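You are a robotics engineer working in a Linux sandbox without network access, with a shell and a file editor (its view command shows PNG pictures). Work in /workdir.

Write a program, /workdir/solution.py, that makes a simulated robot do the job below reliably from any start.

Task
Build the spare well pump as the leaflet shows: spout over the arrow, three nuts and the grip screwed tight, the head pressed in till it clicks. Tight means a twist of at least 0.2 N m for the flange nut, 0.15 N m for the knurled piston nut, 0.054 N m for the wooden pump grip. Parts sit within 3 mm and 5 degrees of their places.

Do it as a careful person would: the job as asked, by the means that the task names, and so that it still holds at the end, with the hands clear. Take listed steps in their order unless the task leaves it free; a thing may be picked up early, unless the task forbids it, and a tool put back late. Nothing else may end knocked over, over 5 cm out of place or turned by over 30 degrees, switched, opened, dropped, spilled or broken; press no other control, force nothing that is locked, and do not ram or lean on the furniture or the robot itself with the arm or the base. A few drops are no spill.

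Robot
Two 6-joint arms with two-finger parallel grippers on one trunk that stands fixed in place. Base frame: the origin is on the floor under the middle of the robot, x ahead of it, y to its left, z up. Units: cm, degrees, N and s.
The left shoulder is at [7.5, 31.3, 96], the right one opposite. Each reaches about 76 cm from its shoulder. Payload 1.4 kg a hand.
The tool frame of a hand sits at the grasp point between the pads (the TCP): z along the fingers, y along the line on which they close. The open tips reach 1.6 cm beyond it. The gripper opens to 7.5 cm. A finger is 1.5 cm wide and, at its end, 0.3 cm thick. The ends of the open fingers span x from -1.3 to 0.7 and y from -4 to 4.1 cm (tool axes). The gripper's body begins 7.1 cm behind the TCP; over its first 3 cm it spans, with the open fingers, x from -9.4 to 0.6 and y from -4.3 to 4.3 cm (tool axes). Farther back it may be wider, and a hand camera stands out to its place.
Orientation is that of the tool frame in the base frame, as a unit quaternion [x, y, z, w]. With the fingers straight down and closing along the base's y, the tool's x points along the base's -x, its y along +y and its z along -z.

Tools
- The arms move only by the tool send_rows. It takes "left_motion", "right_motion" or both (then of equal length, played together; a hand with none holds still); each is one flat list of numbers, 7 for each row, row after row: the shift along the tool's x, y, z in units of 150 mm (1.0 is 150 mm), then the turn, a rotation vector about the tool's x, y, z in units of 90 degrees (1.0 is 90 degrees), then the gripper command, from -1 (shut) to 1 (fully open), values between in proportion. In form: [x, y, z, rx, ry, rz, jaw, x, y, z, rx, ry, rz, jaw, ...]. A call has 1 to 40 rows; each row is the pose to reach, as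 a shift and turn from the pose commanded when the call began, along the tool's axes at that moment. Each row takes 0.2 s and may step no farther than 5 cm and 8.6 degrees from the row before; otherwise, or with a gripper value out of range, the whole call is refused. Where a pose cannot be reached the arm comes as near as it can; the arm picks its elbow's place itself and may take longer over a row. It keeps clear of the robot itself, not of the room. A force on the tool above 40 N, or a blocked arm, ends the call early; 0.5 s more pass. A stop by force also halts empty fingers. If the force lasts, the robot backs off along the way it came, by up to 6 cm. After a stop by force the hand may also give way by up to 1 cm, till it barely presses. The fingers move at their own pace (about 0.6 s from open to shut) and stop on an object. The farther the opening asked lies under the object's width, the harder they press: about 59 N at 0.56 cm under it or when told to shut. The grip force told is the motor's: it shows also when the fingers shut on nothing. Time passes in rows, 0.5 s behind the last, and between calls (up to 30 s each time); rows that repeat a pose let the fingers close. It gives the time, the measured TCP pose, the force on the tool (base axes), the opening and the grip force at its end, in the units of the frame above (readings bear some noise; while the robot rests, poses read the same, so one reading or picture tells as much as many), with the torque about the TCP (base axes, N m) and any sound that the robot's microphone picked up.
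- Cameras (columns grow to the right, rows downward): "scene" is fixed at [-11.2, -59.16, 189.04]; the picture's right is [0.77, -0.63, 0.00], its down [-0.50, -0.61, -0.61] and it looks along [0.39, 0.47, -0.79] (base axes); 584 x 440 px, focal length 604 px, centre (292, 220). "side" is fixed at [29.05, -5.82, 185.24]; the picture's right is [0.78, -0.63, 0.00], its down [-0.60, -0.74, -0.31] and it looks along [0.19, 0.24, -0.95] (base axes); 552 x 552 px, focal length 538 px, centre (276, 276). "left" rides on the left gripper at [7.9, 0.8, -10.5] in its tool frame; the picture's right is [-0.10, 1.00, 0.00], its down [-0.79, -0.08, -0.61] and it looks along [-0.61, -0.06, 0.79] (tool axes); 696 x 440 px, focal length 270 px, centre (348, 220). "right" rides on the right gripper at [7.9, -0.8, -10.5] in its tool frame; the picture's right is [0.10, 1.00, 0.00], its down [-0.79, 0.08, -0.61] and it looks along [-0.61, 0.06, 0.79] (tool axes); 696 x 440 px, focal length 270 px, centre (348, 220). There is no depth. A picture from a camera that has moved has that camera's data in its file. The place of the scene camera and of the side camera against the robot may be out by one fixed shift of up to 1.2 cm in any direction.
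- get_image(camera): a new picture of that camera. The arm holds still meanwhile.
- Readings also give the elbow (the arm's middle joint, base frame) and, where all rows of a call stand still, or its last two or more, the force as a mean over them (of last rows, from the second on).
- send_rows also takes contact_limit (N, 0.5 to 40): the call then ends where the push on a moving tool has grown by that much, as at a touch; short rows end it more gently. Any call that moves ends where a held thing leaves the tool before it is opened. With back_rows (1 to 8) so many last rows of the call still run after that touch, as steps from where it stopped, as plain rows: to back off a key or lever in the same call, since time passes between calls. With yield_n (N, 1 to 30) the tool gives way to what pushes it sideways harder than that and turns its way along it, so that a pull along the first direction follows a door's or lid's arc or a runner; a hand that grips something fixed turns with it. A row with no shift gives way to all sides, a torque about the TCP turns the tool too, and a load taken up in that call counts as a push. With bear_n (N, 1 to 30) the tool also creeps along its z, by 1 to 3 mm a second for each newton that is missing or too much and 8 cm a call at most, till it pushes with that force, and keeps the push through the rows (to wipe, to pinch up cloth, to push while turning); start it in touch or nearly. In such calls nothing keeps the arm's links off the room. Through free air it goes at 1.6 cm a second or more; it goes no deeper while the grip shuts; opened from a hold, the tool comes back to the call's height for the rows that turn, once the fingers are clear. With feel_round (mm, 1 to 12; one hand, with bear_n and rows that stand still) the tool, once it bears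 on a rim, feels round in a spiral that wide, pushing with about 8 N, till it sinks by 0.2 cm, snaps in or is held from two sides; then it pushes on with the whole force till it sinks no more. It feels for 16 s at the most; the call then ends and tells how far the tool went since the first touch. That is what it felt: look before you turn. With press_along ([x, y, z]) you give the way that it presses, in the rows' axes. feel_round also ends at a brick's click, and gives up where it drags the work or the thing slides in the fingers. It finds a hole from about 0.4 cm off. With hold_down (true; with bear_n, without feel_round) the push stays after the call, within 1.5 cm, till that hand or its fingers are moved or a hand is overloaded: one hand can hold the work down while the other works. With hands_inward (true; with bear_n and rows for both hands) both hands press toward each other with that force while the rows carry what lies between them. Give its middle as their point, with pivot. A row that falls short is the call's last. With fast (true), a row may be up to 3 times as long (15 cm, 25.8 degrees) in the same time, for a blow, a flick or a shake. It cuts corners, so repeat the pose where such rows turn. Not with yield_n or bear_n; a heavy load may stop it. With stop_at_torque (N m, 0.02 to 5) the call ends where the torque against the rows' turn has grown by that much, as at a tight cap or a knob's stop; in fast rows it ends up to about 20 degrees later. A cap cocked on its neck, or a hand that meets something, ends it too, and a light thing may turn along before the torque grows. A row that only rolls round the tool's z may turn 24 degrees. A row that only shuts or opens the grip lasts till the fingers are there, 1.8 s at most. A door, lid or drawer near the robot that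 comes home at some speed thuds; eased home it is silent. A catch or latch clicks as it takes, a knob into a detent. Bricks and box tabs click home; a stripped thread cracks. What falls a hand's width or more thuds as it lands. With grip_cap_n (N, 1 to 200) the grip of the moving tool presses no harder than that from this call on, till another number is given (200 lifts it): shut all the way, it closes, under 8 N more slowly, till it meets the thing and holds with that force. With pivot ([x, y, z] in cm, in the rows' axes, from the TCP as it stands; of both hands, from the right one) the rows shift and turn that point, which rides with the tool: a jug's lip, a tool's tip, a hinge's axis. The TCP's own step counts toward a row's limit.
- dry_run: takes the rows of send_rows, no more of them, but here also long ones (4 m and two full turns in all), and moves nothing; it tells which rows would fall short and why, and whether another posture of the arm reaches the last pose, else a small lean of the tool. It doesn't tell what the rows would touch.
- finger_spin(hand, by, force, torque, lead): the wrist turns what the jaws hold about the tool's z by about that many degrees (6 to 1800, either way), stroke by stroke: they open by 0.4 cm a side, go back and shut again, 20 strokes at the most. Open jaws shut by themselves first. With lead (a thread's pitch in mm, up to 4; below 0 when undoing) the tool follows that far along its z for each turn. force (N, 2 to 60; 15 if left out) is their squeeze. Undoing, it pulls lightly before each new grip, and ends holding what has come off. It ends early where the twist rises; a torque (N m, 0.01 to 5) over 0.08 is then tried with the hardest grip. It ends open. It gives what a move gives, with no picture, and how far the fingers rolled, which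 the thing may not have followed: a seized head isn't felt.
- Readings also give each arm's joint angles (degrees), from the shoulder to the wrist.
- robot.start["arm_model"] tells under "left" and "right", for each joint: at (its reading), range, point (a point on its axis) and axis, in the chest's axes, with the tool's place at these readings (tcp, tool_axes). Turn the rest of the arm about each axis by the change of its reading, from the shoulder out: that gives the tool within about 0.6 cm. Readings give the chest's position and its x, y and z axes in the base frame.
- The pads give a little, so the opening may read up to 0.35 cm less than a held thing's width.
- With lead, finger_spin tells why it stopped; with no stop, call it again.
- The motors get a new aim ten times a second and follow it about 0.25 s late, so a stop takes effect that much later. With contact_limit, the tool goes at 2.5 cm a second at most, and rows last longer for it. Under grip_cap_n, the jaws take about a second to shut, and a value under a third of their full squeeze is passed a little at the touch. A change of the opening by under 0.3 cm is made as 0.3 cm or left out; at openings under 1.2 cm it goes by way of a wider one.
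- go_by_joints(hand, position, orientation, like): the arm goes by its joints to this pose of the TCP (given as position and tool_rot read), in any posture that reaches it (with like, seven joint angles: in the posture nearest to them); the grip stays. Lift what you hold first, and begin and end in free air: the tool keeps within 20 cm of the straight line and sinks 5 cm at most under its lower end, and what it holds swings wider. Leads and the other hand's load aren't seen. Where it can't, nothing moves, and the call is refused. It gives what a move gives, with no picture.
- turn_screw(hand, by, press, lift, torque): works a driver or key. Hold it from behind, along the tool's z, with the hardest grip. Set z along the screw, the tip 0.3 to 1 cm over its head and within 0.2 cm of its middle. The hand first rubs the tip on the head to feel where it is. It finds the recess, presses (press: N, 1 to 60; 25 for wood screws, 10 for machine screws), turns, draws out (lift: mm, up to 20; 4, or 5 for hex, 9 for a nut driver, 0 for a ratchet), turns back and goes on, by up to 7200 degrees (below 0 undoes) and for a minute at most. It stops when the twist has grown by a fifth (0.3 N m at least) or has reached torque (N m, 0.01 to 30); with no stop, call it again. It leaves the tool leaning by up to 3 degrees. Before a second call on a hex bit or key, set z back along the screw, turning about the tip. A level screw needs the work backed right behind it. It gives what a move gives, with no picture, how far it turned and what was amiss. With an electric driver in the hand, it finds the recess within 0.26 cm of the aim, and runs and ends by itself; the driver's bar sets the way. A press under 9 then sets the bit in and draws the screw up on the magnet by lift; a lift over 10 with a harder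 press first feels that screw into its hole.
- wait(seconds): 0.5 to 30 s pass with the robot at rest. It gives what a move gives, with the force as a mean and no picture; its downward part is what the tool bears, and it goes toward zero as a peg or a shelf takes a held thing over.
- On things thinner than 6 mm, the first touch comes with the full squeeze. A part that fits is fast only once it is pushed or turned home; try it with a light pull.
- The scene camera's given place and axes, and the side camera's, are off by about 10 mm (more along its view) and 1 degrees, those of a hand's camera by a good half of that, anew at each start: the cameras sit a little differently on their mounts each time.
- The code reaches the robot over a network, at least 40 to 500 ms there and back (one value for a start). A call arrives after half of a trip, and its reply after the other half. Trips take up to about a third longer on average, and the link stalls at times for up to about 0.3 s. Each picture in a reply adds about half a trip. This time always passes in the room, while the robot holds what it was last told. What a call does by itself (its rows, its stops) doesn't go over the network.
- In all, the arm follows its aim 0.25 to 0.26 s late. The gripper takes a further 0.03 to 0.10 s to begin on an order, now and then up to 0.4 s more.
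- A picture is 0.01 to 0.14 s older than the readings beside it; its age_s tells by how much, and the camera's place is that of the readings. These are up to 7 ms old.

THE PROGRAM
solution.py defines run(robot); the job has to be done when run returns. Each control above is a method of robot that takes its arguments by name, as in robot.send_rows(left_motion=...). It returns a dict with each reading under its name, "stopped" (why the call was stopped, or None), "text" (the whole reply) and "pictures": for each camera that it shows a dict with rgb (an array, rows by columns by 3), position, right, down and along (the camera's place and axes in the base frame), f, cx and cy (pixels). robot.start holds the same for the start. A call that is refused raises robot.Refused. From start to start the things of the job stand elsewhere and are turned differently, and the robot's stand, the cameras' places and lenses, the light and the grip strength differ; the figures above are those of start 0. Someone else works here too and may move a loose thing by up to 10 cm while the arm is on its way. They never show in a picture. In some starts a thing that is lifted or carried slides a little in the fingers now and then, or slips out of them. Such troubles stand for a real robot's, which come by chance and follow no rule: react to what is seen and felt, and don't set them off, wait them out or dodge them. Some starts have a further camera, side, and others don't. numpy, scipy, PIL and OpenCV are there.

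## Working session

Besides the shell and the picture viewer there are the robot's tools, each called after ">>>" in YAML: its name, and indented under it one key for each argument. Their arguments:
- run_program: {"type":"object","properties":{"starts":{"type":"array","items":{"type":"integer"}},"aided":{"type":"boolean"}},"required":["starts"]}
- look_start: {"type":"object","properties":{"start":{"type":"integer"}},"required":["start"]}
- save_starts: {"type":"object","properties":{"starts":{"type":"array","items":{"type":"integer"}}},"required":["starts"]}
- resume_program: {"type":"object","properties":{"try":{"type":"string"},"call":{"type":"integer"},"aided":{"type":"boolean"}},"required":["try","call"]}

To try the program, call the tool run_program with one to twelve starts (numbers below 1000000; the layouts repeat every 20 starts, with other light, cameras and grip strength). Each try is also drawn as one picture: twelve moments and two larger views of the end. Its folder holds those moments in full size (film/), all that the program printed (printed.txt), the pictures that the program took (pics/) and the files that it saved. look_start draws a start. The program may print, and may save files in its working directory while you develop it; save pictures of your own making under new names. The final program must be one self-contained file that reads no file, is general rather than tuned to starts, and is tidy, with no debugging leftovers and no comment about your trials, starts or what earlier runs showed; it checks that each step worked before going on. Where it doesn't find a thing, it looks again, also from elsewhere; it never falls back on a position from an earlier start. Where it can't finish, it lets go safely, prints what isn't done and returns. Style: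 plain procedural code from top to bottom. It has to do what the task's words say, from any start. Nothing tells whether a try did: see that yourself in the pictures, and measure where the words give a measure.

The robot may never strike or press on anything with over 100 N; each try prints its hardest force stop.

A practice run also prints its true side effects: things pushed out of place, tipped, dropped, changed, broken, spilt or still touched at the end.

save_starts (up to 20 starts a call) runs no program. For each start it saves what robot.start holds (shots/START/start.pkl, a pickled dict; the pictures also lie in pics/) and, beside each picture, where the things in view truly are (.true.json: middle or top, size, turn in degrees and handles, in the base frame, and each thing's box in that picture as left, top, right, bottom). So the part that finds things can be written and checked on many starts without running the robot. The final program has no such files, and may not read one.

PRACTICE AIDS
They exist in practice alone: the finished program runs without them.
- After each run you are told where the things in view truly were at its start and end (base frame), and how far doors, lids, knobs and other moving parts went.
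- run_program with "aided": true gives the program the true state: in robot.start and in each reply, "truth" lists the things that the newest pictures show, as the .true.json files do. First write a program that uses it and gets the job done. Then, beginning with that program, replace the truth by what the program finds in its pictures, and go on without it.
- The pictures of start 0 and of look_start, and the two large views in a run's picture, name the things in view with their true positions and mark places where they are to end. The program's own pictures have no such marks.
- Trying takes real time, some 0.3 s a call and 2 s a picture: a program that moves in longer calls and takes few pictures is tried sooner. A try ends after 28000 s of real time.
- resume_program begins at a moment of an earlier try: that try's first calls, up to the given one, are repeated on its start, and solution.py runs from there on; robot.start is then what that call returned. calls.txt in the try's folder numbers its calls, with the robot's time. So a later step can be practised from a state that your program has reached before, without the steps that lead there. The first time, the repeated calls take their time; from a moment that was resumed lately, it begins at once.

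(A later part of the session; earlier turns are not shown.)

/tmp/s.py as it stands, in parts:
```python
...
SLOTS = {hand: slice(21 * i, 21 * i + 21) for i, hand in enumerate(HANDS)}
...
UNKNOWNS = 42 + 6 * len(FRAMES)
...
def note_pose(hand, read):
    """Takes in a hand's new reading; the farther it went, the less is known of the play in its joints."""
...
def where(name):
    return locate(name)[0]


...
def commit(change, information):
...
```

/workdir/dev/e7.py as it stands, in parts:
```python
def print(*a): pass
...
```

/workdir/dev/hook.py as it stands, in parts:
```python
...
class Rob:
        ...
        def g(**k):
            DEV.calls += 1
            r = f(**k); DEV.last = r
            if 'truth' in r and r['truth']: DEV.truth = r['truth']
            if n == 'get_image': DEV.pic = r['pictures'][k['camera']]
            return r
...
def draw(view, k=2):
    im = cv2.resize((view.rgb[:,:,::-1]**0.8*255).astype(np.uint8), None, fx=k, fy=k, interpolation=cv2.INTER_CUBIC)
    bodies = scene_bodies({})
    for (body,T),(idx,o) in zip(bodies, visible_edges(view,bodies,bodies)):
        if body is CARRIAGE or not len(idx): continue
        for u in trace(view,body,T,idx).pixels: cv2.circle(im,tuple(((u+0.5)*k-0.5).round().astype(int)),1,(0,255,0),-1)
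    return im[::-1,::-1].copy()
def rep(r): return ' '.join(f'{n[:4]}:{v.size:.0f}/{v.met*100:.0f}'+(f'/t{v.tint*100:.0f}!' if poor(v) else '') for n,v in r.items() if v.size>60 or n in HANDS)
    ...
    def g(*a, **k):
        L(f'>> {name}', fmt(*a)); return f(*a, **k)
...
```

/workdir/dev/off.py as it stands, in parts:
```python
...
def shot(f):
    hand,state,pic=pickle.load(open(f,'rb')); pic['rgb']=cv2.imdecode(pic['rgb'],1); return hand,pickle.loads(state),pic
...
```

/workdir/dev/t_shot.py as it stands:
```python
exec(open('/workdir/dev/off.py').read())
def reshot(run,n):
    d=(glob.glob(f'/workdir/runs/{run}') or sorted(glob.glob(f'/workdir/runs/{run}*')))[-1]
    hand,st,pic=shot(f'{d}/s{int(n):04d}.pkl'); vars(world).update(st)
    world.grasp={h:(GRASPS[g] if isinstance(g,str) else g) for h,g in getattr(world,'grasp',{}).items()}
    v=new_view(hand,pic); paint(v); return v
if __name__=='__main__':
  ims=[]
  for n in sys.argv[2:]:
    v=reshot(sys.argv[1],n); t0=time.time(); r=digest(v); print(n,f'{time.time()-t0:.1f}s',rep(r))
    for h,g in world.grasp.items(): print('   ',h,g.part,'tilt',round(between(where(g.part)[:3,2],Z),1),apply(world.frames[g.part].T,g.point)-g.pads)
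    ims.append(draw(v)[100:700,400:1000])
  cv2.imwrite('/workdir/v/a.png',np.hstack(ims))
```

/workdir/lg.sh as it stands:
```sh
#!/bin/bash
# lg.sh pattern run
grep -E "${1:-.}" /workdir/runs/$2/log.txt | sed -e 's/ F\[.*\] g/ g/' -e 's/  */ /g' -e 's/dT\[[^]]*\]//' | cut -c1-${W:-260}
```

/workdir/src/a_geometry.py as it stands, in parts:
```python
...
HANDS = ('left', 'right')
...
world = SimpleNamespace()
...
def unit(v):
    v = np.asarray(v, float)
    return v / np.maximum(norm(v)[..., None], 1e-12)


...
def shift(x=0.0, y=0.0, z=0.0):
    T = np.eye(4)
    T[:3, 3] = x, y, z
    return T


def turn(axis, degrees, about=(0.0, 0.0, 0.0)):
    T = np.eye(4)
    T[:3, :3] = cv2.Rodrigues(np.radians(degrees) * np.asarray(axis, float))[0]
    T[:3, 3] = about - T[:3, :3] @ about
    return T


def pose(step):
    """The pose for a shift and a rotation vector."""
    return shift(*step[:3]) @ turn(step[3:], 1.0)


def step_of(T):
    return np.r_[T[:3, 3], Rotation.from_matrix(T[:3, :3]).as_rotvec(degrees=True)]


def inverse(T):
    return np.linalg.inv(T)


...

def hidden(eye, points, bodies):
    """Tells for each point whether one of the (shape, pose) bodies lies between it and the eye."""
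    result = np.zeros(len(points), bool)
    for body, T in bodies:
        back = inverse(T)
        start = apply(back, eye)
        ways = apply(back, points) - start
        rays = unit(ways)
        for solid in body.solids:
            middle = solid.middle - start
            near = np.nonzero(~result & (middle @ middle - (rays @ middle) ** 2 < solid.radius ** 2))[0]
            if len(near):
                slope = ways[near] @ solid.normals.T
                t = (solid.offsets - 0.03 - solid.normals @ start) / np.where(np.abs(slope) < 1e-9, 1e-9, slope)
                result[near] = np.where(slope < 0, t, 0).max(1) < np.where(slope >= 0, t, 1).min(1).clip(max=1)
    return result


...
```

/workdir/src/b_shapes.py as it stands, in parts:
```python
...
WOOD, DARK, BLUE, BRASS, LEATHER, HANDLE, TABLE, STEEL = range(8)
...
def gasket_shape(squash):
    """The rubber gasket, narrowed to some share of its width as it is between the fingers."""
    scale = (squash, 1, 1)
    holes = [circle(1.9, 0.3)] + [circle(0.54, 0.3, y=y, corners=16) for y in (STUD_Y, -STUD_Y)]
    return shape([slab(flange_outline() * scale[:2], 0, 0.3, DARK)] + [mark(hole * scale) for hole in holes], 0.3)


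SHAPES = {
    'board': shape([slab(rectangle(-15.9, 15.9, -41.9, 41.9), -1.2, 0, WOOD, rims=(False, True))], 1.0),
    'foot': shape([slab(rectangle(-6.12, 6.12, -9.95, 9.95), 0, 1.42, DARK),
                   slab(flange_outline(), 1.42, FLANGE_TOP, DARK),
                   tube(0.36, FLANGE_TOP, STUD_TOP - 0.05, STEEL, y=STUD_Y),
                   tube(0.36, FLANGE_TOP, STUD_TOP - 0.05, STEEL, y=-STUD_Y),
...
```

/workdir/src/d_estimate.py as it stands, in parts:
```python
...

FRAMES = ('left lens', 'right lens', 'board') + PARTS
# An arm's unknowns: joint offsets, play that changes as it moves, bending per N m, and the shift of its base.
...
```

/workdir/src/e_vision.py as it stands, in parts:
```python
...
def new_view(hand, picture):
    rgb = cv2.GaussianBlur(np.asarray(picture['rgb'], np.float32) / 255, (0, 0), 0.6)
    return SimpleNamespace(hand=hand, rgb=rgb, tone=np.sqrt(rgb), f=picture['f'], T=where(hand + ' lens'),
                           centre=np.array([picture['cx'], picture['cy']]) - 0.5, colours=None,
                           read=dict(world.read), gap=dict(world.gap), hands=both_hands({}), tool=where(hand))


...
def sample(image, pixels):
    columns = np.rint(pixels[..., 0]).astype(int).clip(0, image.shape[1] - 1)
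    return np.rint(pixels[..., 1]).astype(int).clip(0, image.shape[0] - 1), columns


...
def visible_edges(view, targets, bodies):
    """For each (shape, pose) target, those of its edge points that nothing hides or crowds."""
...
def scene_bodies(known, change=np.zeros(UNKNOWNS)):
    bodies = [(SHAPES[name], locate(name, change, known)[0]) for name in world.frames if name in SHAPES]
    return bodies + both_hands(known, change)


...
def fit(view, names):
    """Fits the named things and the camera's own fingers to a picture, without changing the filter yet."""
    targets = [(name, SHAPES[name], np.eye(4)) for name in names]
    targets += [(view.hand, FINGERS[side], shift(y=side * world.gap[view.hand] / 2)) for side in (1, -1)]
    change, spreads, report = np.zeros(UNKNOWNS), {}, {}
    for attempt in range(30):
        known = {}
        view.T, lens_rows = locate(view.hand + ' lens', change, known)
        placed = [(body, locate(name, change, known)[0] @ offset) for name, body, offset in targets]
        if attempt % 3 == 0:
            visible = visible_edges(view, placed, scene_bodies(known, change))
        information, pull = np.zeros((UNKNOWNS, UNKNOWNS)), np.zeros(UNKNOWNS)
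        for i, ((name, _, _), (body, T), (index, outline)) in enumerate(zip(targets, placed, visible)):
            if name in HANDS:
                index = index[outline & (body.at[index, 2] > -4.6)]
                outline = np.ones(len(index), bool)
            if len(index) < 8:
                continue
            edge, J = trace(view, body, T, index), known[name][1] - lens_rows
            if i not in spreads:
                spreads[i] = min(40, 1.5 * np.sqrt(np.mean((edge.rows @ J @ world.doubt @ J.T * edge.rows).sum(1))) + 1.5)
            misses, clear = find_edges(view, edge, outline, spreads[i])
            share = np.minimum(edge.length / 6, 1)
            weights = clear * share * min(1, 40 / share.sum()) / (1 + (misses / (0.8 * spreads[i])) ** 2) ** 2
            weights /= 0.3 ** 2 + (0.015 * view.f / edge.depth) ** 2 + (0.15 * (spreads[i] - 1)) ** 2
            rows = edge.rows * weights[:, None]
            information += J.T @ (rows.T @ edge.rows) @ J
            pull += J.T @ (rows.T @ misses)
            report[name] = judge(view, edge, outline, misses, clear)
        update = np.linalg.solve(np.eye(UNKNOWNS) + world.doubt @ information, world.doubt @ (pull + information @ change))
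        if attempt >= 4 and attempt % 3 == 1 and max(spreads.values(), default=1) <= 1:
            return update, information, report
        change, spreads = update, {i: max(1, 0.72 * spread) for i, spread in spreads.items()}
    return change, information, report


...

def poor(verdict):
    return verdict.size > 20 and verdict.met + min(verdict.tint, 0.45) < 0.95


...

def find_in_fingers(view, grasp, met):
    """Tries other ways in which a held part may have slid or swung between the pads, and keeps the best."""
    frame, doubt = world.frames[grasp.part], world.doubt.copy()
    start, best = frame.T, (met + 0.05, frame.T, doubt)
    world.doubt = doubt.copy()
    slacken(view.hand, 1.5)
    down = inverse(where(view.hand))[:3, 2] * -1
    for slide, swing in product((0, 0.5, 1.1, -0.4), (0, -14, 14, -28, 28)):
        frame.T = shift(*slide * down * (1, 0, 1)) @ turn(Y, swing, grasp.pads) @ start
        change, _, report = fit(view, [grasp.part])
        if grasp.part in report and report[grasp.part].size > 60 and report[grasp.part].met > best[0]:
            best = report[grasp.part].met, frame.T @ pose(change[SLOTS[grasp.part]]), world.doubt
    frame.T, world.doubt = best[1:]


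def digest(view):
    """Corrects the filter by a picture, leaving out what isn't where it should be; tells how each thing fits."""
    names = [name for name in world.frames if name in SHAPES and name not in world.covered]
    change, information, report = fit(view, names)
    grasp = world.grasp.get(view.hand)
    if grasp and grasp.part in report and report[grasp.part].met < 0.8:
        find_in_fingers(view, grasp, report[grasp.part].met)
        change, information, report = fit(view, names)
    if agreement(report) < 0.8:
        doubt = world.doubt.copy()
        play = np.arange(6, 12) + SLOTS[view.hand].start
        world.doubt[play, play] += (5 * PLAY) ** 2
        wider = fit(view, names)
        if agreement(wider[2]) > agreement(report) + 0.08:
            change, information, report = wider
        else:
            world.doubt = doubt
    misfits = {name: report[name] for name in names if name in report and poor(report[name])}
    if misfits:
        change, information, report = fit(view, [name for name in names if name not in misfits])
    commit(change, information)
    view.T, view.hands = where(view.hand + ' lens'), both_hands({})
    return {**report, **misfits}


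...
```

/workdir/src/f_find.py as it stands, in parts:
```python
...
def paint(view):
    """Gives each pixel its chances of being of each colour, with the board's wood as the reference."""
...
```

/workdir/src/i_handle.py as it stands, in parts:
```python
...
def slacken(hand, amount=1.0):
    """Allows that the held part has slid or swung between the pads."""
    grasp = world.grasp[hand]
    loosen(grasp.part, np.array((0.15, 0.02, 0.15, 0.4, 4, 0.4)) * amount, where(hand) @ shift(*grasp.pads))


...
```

View /workdir/v/a.png

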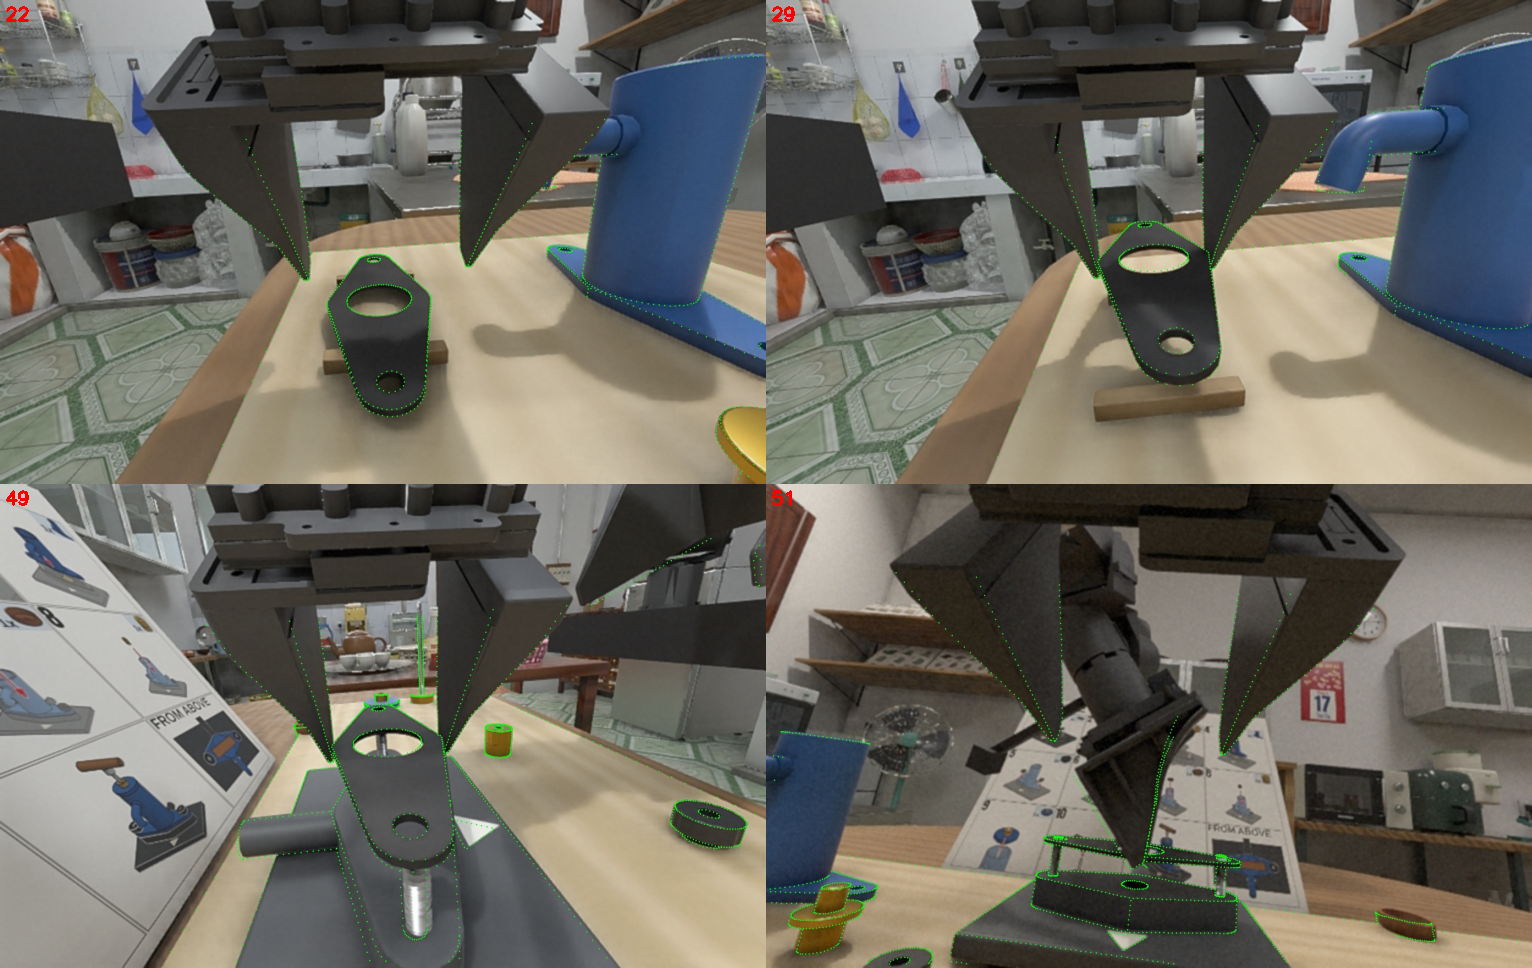

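```bash
cd /workdir; python - <<'E'
s=open('src/a_geometry.py').read()
s=s.replace('''def hidden(eye, points, bodies):
    """Tells for each point whether one of the (shape, pose) bodies lies between it and the eye."""
''','''def hidden(eye, points, bodies, colours=None):
    """Tells for each point whether one of the (shape, pose) bodies, or one of its colour, is between it and the eye."""
''')
s=s.replace('''            near = np.nonzero(~result & (middle @ middle - (rays @ middle) ** 2 < solid.radius ** 2))[0]
''','''            asked = ~result if colours is None else ~result & (colours == solid.colour)
            near = np.nonzero(asked & (middle @ middle - (rays @ middle) ** 2 < solid.radius ** 2))[0]
''')
open('src/a_geometry.py','w').write(s)
s=open('src/e_vision.py').read()
s=s.replace("change, spreads, report = np.zeros(UNKNOWNS), {}, {}","change, spreads, traces = np.zeros(UNKNOWNS), {}, {}")
s=s.replace('''            visible = visible_edges(view, placed, scene_bodies(known, change))
''','''            bodies = scene_bodies(known, change)
            visible = visible_edges(view, placed, bodies)
''')
a=s.index("            report[name] = judge("); b=s.index("def poor(")
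s=s[:a]+'''            traces[name] = edge, outline, misses, clear
        change = np.linalg.solve(np.eye(UNKNOWNS) + world.doubt @ information, world.doubt @ (pull + information @ change))
        if attempt >= 4 and attempt % 3 == 1 and max(spreads.values(), default=1) <= 1:
            break
        spreads = {i: max(1, 0.72 * spread) for i, spread in spreads.items()}
    return change, information, {name: judge(view, bodies, *traces[name]) for name in traces}


def judge(view, bodies, edge, outline, misses, clear):
    """How many pixels of a thing's edges should show, the share of them that is met, and of the right colour."""
    met = (np.abs(misses) < 1 + 0.04 * view.f / edge.depth) & (clear > 0.1)
    eye, beside = view.T[:3, 3], edge.points + unit(edge.rows[:, :3]) * (2 * edge.depth / view.f)[:, None]
    telling = met | outline & ~hidden(eye, eye + 4 * (beside - eye), bodies, edge.colour)
    lengths, painted, tint = edge.length * (0.85 * telling + 0.15), outline & (edge.colour != STEEL), 1.0
    if view.colours is not None and painted.any():
        inside = sample(view.tone, edge.pixels[painted] - 2 * edge.normals[painted])
        tint = np.average(view.colours[inside + (edge.colour[painted],)], weights=edge.length[painted])
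    return SimpleNamespace(size=lengths.sum(), met=np.average(met, weights=lengths), tint=tint)


'''+s[b:]
a=s.index("def find_in_fingers"); b=s.index("def digest(")
s=s[:a]+'''def find_in_fingers(view, grasp, verdict):
    """Tries other ways in which a held part may have slid or swung between the pads, and keeps a clearly better one."""
    frame, doubt, down = world.frames[grasp.part], world.doubt.copy(), -where(view.hand)[2, :3] * (1, 0, 1)
    start, best = frame.T, (1.1 * verdict.size * (verdict.met - 0.3), frame.T, doubt.copy())
    slacken(view.hand, 1.5)
    for slide, swing in product((0, 0.5, 1.1, -0.4), (0, -14, 14, -28, 28)):
        frame.T = shift(*slide * down) @ turn(Y, swing, grasp.pads) @ start
        change, _, report = fit(view, [grasp.part])
        verdict = report.get(grasp.part)
        if verdict and verdict.met > 0.8 and verdict.size * (verdict.met - 0.3) > best[0]:
            best = verdict.size * (verdict.met - 0.3), frame.T @ pose(change[SLOTS[grasp.part]]), world.doubt
    frame.T, world.doubt = best[1:]


'''+s[b:]
s=s.replace("start, best = frame.T, (1.1 * verdict.size * (verdict.met - 0.3), frame.T, doubt.copy())","start, best = frame.T, (1.15 * verdict.size * (verdict.met - 0.3), frame.T, doubt)")
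s=s.replace("find_in_fingers(view, grasp, report[grasp.part].met)","find_in_fingers(view, grasp, report[grasp.part])")
open('src/e_vision.py','w').write(s)
E
cd dev; python t_shot.py 047_start13 48 50 2>&1 | tail; python t_shot.py 048_start1 49 51 52 | cut -c1-330;  python t_shot.py 048_start15 147 149 150| cut -c1-330; python t_shot.py 047_start2 $(grep -B1 "expect nut1 224/0.17" ../runs/047_start2/log.txt | head -1 | cut -d' ' -f1 | tr -d '#') | cut -c1-330; grep -m8 "look l" ../runs/048_start9/log.txt | cut -c1-5 | tr '\n' ' '
```

```text
48 0.1s board:292/1.00/0.96 foot:836/0.84/0.83 knurl:144/1.00/0.99 piston:584/0.99/0.64 nut1:173/0.90/0.76 nut2:441/0.99/0.74 right:120/0.94/0.84
    right nut1 tilt 8.1 [ 0.05 -0.   -0.01]
50 1.8s board:381/0.94/1.00 foot:530/0.99/0.93 grip:402/0.81/0.35 barrel:26/0.68/0.67 gasket:11/0.91/0.83 nut1:168/1.00/0.71 nut2:403/0.99/0.74 poppet:54/0.97/0.78 right:120/1.00/0.71
    right nut1 tilt 7.9 [-0.07  0.02 -0.2 ]
49 2.3s board:477/1.00/0.98 head:50/0.99/0.77 gasket:556/0.73/0.76 foot:873/0.62/0.97 piston:172/0.81/0.29 nut2:332/0.99/0.79 knurl:141/0.95/0.98 seal:13/0.68/0.83 left:227/1.00/0.93
    left gasket tilt 0.2 [ 0.06  0.01 -0.04]
51 0.2s board:388/0.98/0.95 gasket:496/0.97/0.81 foot:1131/0.91/0.94 barrel:366/1.00/0.89 nut1:113/1.00/0.99 poppet:412/0.94/0.95 seal:114/0.77/0.58 right:296/1.00/0.83
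    left gasket tilt 0.6 [-0.07  0.01  0.  ]
52 0.1s board:490/1.00/0.94 head:87/0.99/0.83 gasket:855/0.99/0.99 foot:1051/0.81/0.99 piston:164/0.82/0.31 nut2:340/0.98/0.81 knurl:141/0.95/0.95 left:237/1.00/0.87
    left gasket tilt 0.9 [ 0.   -0.01  0.03]
147 2.0s board:348/1.00/1.00 head:119/0.97/0.67 foot:912/0.91/0.99 gasket:600/0.85/0.99 piston:217/0.87/0.95 left:265/0.97/0.92
    left gasket tilt 2.5 [-0.16  0.02  0.67]
149 0.4s board:322/1.00/0.99 head:136/0.97/0.64 foot:1280/0.97/0.87 grip:356/0.87/0.51 barrel:277/0.85/0.93 gasket:456/0.94/0.94 nut1:218/0.98/0.70 nut2:75/0.78/0.30 seal:47/0.96/0.85 right:247/0.98/0.82 poppet:154/0.10/0.00
    left gasket tilt 1.1 [-0.11  0.04 -0.08]
150 0.1s board:340/1.00/1.00 head:67/0.99/0.80 foot:1023/0.96/0.99 grip:13/0.27/0.08 gasket:1003/0.94/0.93 piston:212/0.90/0.93 left:261/1.00/0.95
    left gasket tilt 2.0 [-0.06  0.03 -0.08]
73 0.3s board:444/0.99/1.00 barrel:457/0.88/0.87 head:26/0.99/1.00 foot:699/0.95/0.86 gasket:296/0.98/0.88 poppet:646/0.91/0.87 nut2:218/0.99/0.65 seal:298/0.94/0.68 left:246/0.99/0.89 nut1:129/0.29/0.36
#22 l #24 l #29 l #36 l #41 l #44 l #47 l #50 l 
```

```bash
cd /workdir; python - <<'E'
s=open('src/e_vision.py').read()
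a=s.index("    telling = met |"); b=s.index("    return SimpleNamespace(size=lengths")
s=s[:a]+'''    own = np.ones(len(met))
    if view.colours is not None:
        own = view.colours[sample(view.tone, edge.pixels - 2 * edge.normals) + (edge.colour,)]
    faint = ~met & (own > 0.3) & (~outline | hidden(eye, eye + 4 * (beside - eye), bodies, edge.colour))
    lengths, painted = edge.length * (1 - 0.85 * faint), outline & (edge.colour != STEEL)
    tint = np.average(own[painted], weights=edge.length[painted]) if painted.any() else 1.0
'''+s[b:]
open('src/e_vision.py','w').write(s)
E
cd dev; cat > t_s2.py <<'E'
__name__='x'; exec(open('/workdir/dev/t_shot.py').read())
ims=[]
for run,n in (('048_start1',49),('048_start15',147)):
  v=reshot(run,n); names=[n for n in world.frames if n in SHAPES]
  print({k:np.sqrt(np.diag(world.doubt)[SLOTS[k]]).round(3) for k in ('gasket','foot','left lens')})
  for nm in (names,[n for n in names if n!='foot']):
    c,i,r=fit(v,nm); print(rep(r)); print('  ',c[SLOTS['gasket']],c[SLOTS['foot']],c[SLOTS['left lens']],c[:12])
  c,i,r=fit(v,names); commit(c,i); v.T=where(v.hand+' lens'); ims.append(draw(v,k=3,gamma=0.6)[450:1320,600:1400])
cv2.imwrite('/workdir/v/a.png',np.hstack(ims))
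E
python t_s2.py
```

```text
{'gasket': array([0.01, 0.02, 0.01, 0.07, 0.23, 0.09]), 'foot': array([0.11, 0.12, 0.01, 0.04, 0.06, 0.21]), 'left lens': array([0.01, 0.01, 0.01, 0.03, 0.03, 0.02])}
board:477/1.00/0.98 head:50/0.98/0.77 gasket:632/0.64/0.76 foot:913/0.59/0.97 piston:173/0.81/0.29 nut2:332/0.99/0.79 knurl:141/0.95/0.98 seal:13/0.68/0.83 left:227/1.00/0.93
   [0.   0.   0.   0.01 0.04 0.01] [-0.    0.    0.    0.01 -0.    0.01] [ 0.  0.  0. -0. -0. -0.] [ 0.01 -0.06  0.05  0.01 -0.   -0.01  0.01  0.01  0.01  0.05  0.03 -0.04]
board:477/1.00/0.98 head:50/0.98/0.81 gasket:628/0.64/0.76 piston:173/0.82/0.29 nut2:333/1.00/0.80 knurl:141/0.95/0.98 seal:13/0.68/0.83 left:227/1.00/0.93
   [0.   0.   0.   0.   0.02 0.01] [-0.01 -0.01 -0.   -0.   -0.    0.01] [ 0.  0.  0. -0. -0. -0.] [ 0.   -0.01  0.01  0.01  0.    0.    0.01  0.    0.01  0.05  0.03 -0.04]
{'gasket': array([0.01, 0.02, 0.01, 0.08, 0.34, 0.13]), 'foot': array([0.08, 0.07, 0.01, 0.04, 0.04, 0.17]), 'left lens': array([0.01, 0.01, 0.  , 0.03, 0.02, 0.02])}
board:348/1.00/1.00 head:119/0.97/0.67 foot:841/0.94/0.99 gasket:754/0.62/0.80 piston:219/0.87/0.95 left:254/0.97/0.91
   [-0.   -0.    0.   -0.01 -0.15  0.03] [ 0.   -0.    0.    0.01 -0.   -0.  ] [-0. -0.  0. -0.  0. -0.] [ 0.   -0.01  0.01  0.   -0.    0.   -0.01  0.01  0.01  0.05 -0.02  0.01]
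board:348/1.00/1.00 head:119/0.97/0.67 gasket:753/0.63/0.80 piston:218/0.87/0.95 left:254/0.97/0.91
   [-0.   -0.    0.   -0.01 -0.12  0.02] [-0. -0.  0. -0.  0. -0.] [-0. -0.  0. -0.  0. -0.] [-0.   -0.01  0.01  0.   -0.   -0.   -0.    0.01  0.01  0.07 -0.02  0.02]
```

View /workdir/v/a.png

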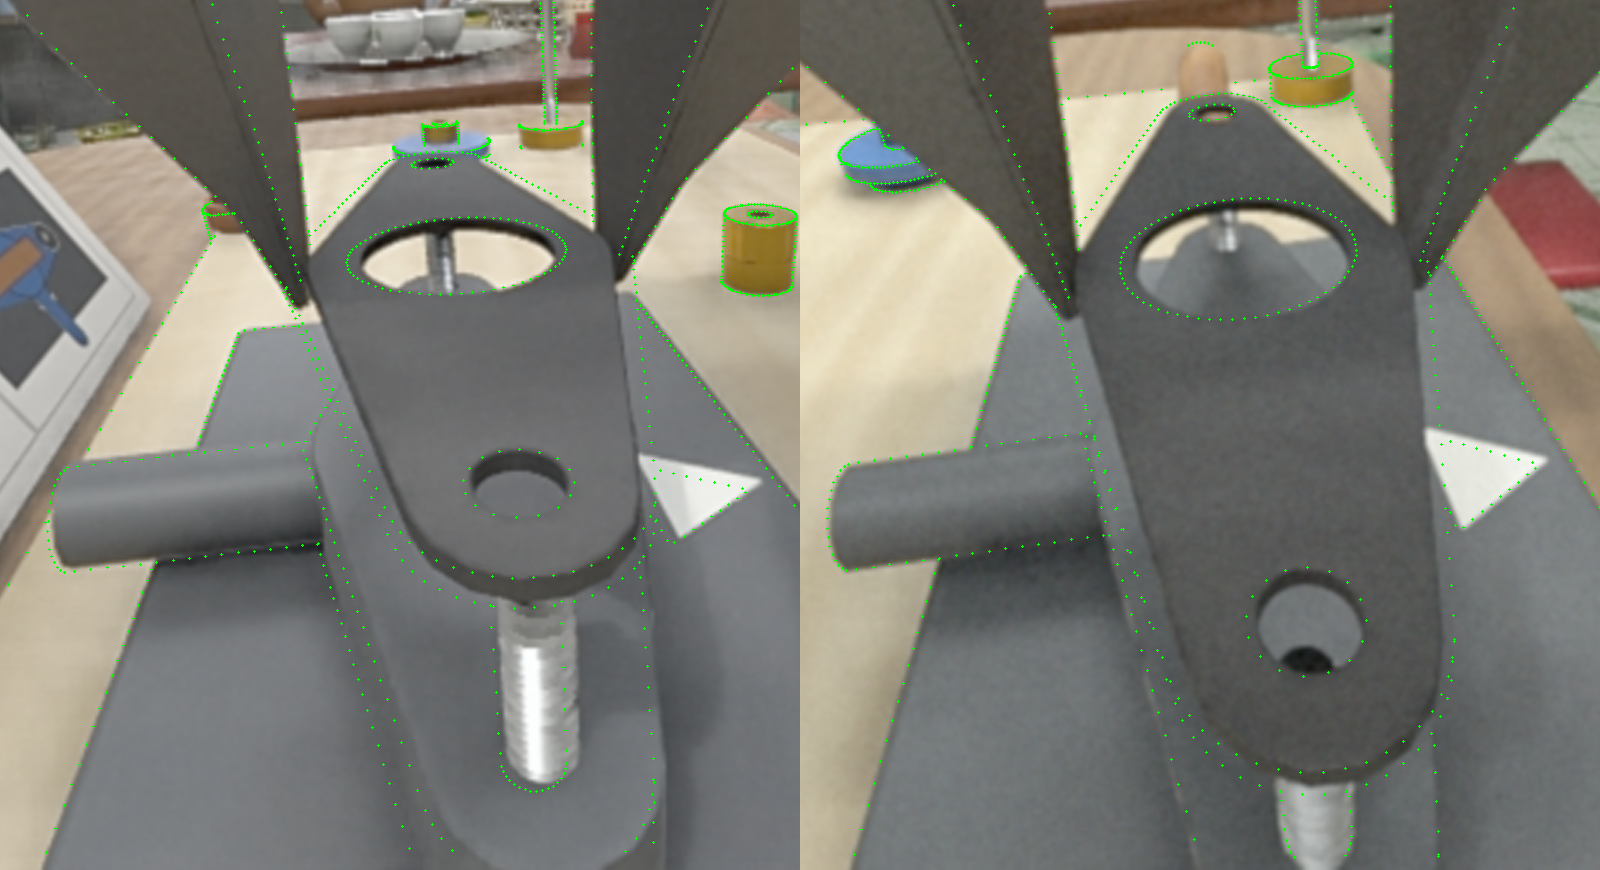

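```bash
cd /workdir/dev; python - <<'E'
s=open('t_shot.py').read()
s=s.replace("    v=new_view(hand,pic)","""    SHAPES['gasket']=gasket_shape(next((world.gap[h]/6.16 for h,g in world.grasp.items() if g.part=='gasket'),1))
    v=new_view(hand,pic)""")
s=s.replace("if __name__","""def nextshot(run,n):
    hand,st,pic=shot(f'/workdir/runs/{run}/s{int(n):04d}.pkl')
    for h in HANDS: note_pose(h,st['read'][h])
    world.gap=st['gap']; v=new_view(hand,pic); paint(v); return v
def shots(run,a,b): return [n for n in sorted(int(f[-8:-4]) for f in glob.glob(f'/workdir/runs/{run}/s0*.pkl')) if a<=n<=b]
if __name__""")
open('t_shot.py','w').write(s)
E
W=200 ../lg.sh "^#(2[2-9]|3[0-9]|4[0-9]) look" 048_start1 | sed -e 's/\(head\|grip\|nut1\|seal\|pist\|popp\|barr\):[^ ]* //g'; cat > t_s2.py <<'E'
__name__='x'; exec(open('/workdir/dev/t_shot.py').read())
run='048_start1'; ns=shots(run,34,49); ims=[]
for n in ns:
    v=(reshot if n==ns[0] else nextshot)(run,n); b=where(v.hand); r=digest(v)
    print(n,v.hand,step_of(inverse(b)@where(v.hand)),rep({k:r[k] for k in ('gasket','foot')}),(inverse(where('foot'))@where('gasket'))[:3,3])
    if n in (35,49): ims.append(draw(v,k=3,gamma=0.6)[450:1320,600:1400])
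cv2.imwrite('/workdir/v/a.png',np.hstack(ims))
E
python t_s2.py
```

```text
#22 look l  boar:507/100 gask:873/94 left:264/100 |
#24 look l  boar:494/100 gask:868/97 left:264/100 |
#29 look l  boar:377/100 gask:862/90 left:238/97 | gasket d[ 0.01 -0.21 0.08] off[-16.17 28.76 -2.03] tilt0.6
#34 look r  boar:397/98 gask:346/96 foot:1392/75 righ:296/100 | gasket d[-0.04 0.03 -0.25] off[-0.17 0.25 1.67] tilt0.4
#35 look l  boar:489/100 gask:867/94 nut2:320/99 knur:139/95 left:243/98 foot:1231/49/t98! | gasket d[ 0.01 0.13 -0.03] off[-0.17 0.35 1.64] tilt0.9
#39 look r  boar:388/98 gask:411/86 foot:1390/78 righ:296/100 | gasket d[0.02 0. 0.03] off[0. 0.01 0.47] tilt0.0
#40 look l  boar:477/100 gask:864/92 nut2:342/96 knur:142/94 left:243/100 foot:1342/35/t94! | gasket d[0.12 0.05 0. ] off[0.12 0.06 0.47] tilt0.2
#42 look r  boar:388/98 gask:474/92 foot:1386/78 righ:296/100 | gasket d[-0. -0. -0.01] off[0.02 0.03 0.32] tilt0.2
#43 look l  boar:477/100 gask:863/92 foot:1353/53 nut2:342/97 knur:142/93 left:243/97 | gasket d[ 0.02 -0.01 0. ] off[0.06 0.03 0.32] tilt0.1
#48 look r  boar:388/98 gask:467/89 foot:1387/77 righ:296/100 | gasket d[ 0. -0. -0.02] off[-0.01 -0. 0.37] tilt0.2
#49 look l  boar:477/100 gask:863/92 nut2:338/98 knur:141/95 left:243/100 foot:1314/46/t97! | gasket d[-0.01 0.04 -0.02] off[-0.02 0.03 0.35] tilt0.2
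34 right [ 0.01 -0.04  0.26  0.23 -0.06 -0.74] gasket:337/0.98/0.88 foot:1179/0.89/0.96 [ 0.17 -0.24  8.07]
35 left [ 0.25  0.04 -0.03  0.22  0.34 -0.11] gasket:851/0.98/0.99 foot:936/0.64/0.98 [ 0.12 -0.38  8.01]
39 right [ 0.01 -0.    0.01 -0.03 -0.01  0.02] gasket:390/0.92/0.77 foot:1210/0.89/0.96 [-0.06 -0.04  6.84]
40 left [ 0.05  0.12 -0.06 -0.18  0.07  0.03] gasket:843/0.93/0.99 foot:1014/0.66/0.96 [-0.17 -0.08  6.84]
42 right [ 0.   -0.    0.01 -0.02 -0.01  0.01] gasket:453/0.92/0.82 foot:1188/0.89/0.96 [-0.06 -0.05  6.7 ]
43 left [-0.01  0.01 -0.01  0.   -0.04 -0.11] gasket:837/0.94/0.99 foot:1043/0.75/0.98 [-0.08 -0.04  6.71]
48 right [-0.   -0.    0.01 -0.01 -0.    0.01] gasket:444/0.90/0.87 foot:1203/0.89/0.95 [-0.01 -0.01  6.76]
49 left [ 0.04 -0.01  0.01  0.05  0.06 -0.02] gasket:844/0.95/0.99 foot:1018/0.68/0.97 [ 0.   -0.04  6.74]
```

```bash
cd /workdir && ls && wc -l src/* && cat mk.sh && cat lg.sh
```

```text
__pycache__
dev
lg.sh
mk.sh
pics
runs
shots
solution.py
src
start0
v
  185 src/a_geometry.py
   77 src/b_shapes.py
   66 src/c_arm.py
  120 src/d_estimate.py
  208 src/e_vision.py
  191 src/f_find.py
  101 src/g_plan.py
  162 src/h_move.py
  407 src/i_handle.py
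  124 src/j_screw.py
  132 src/k_foot.py
  206 src/l_steps.py
  143 src/m_run.py
 2122 total
#!/bin/bash
cd /workdir; cat src/[a-z]*.py dev/hook.py dev/$1.py > solution.py; python -m py_compile solution.py
#!/bin/bash
# lg.sh pattern run
grep -E "${1:-.}" /workdir/runs/$2/log.txt | sed -e 's/ F\[.*\] g/ g/' -e 's/  */ /g' -e 's/dT\[[^]]*\]//' | cut -c1-${W:-260}
```

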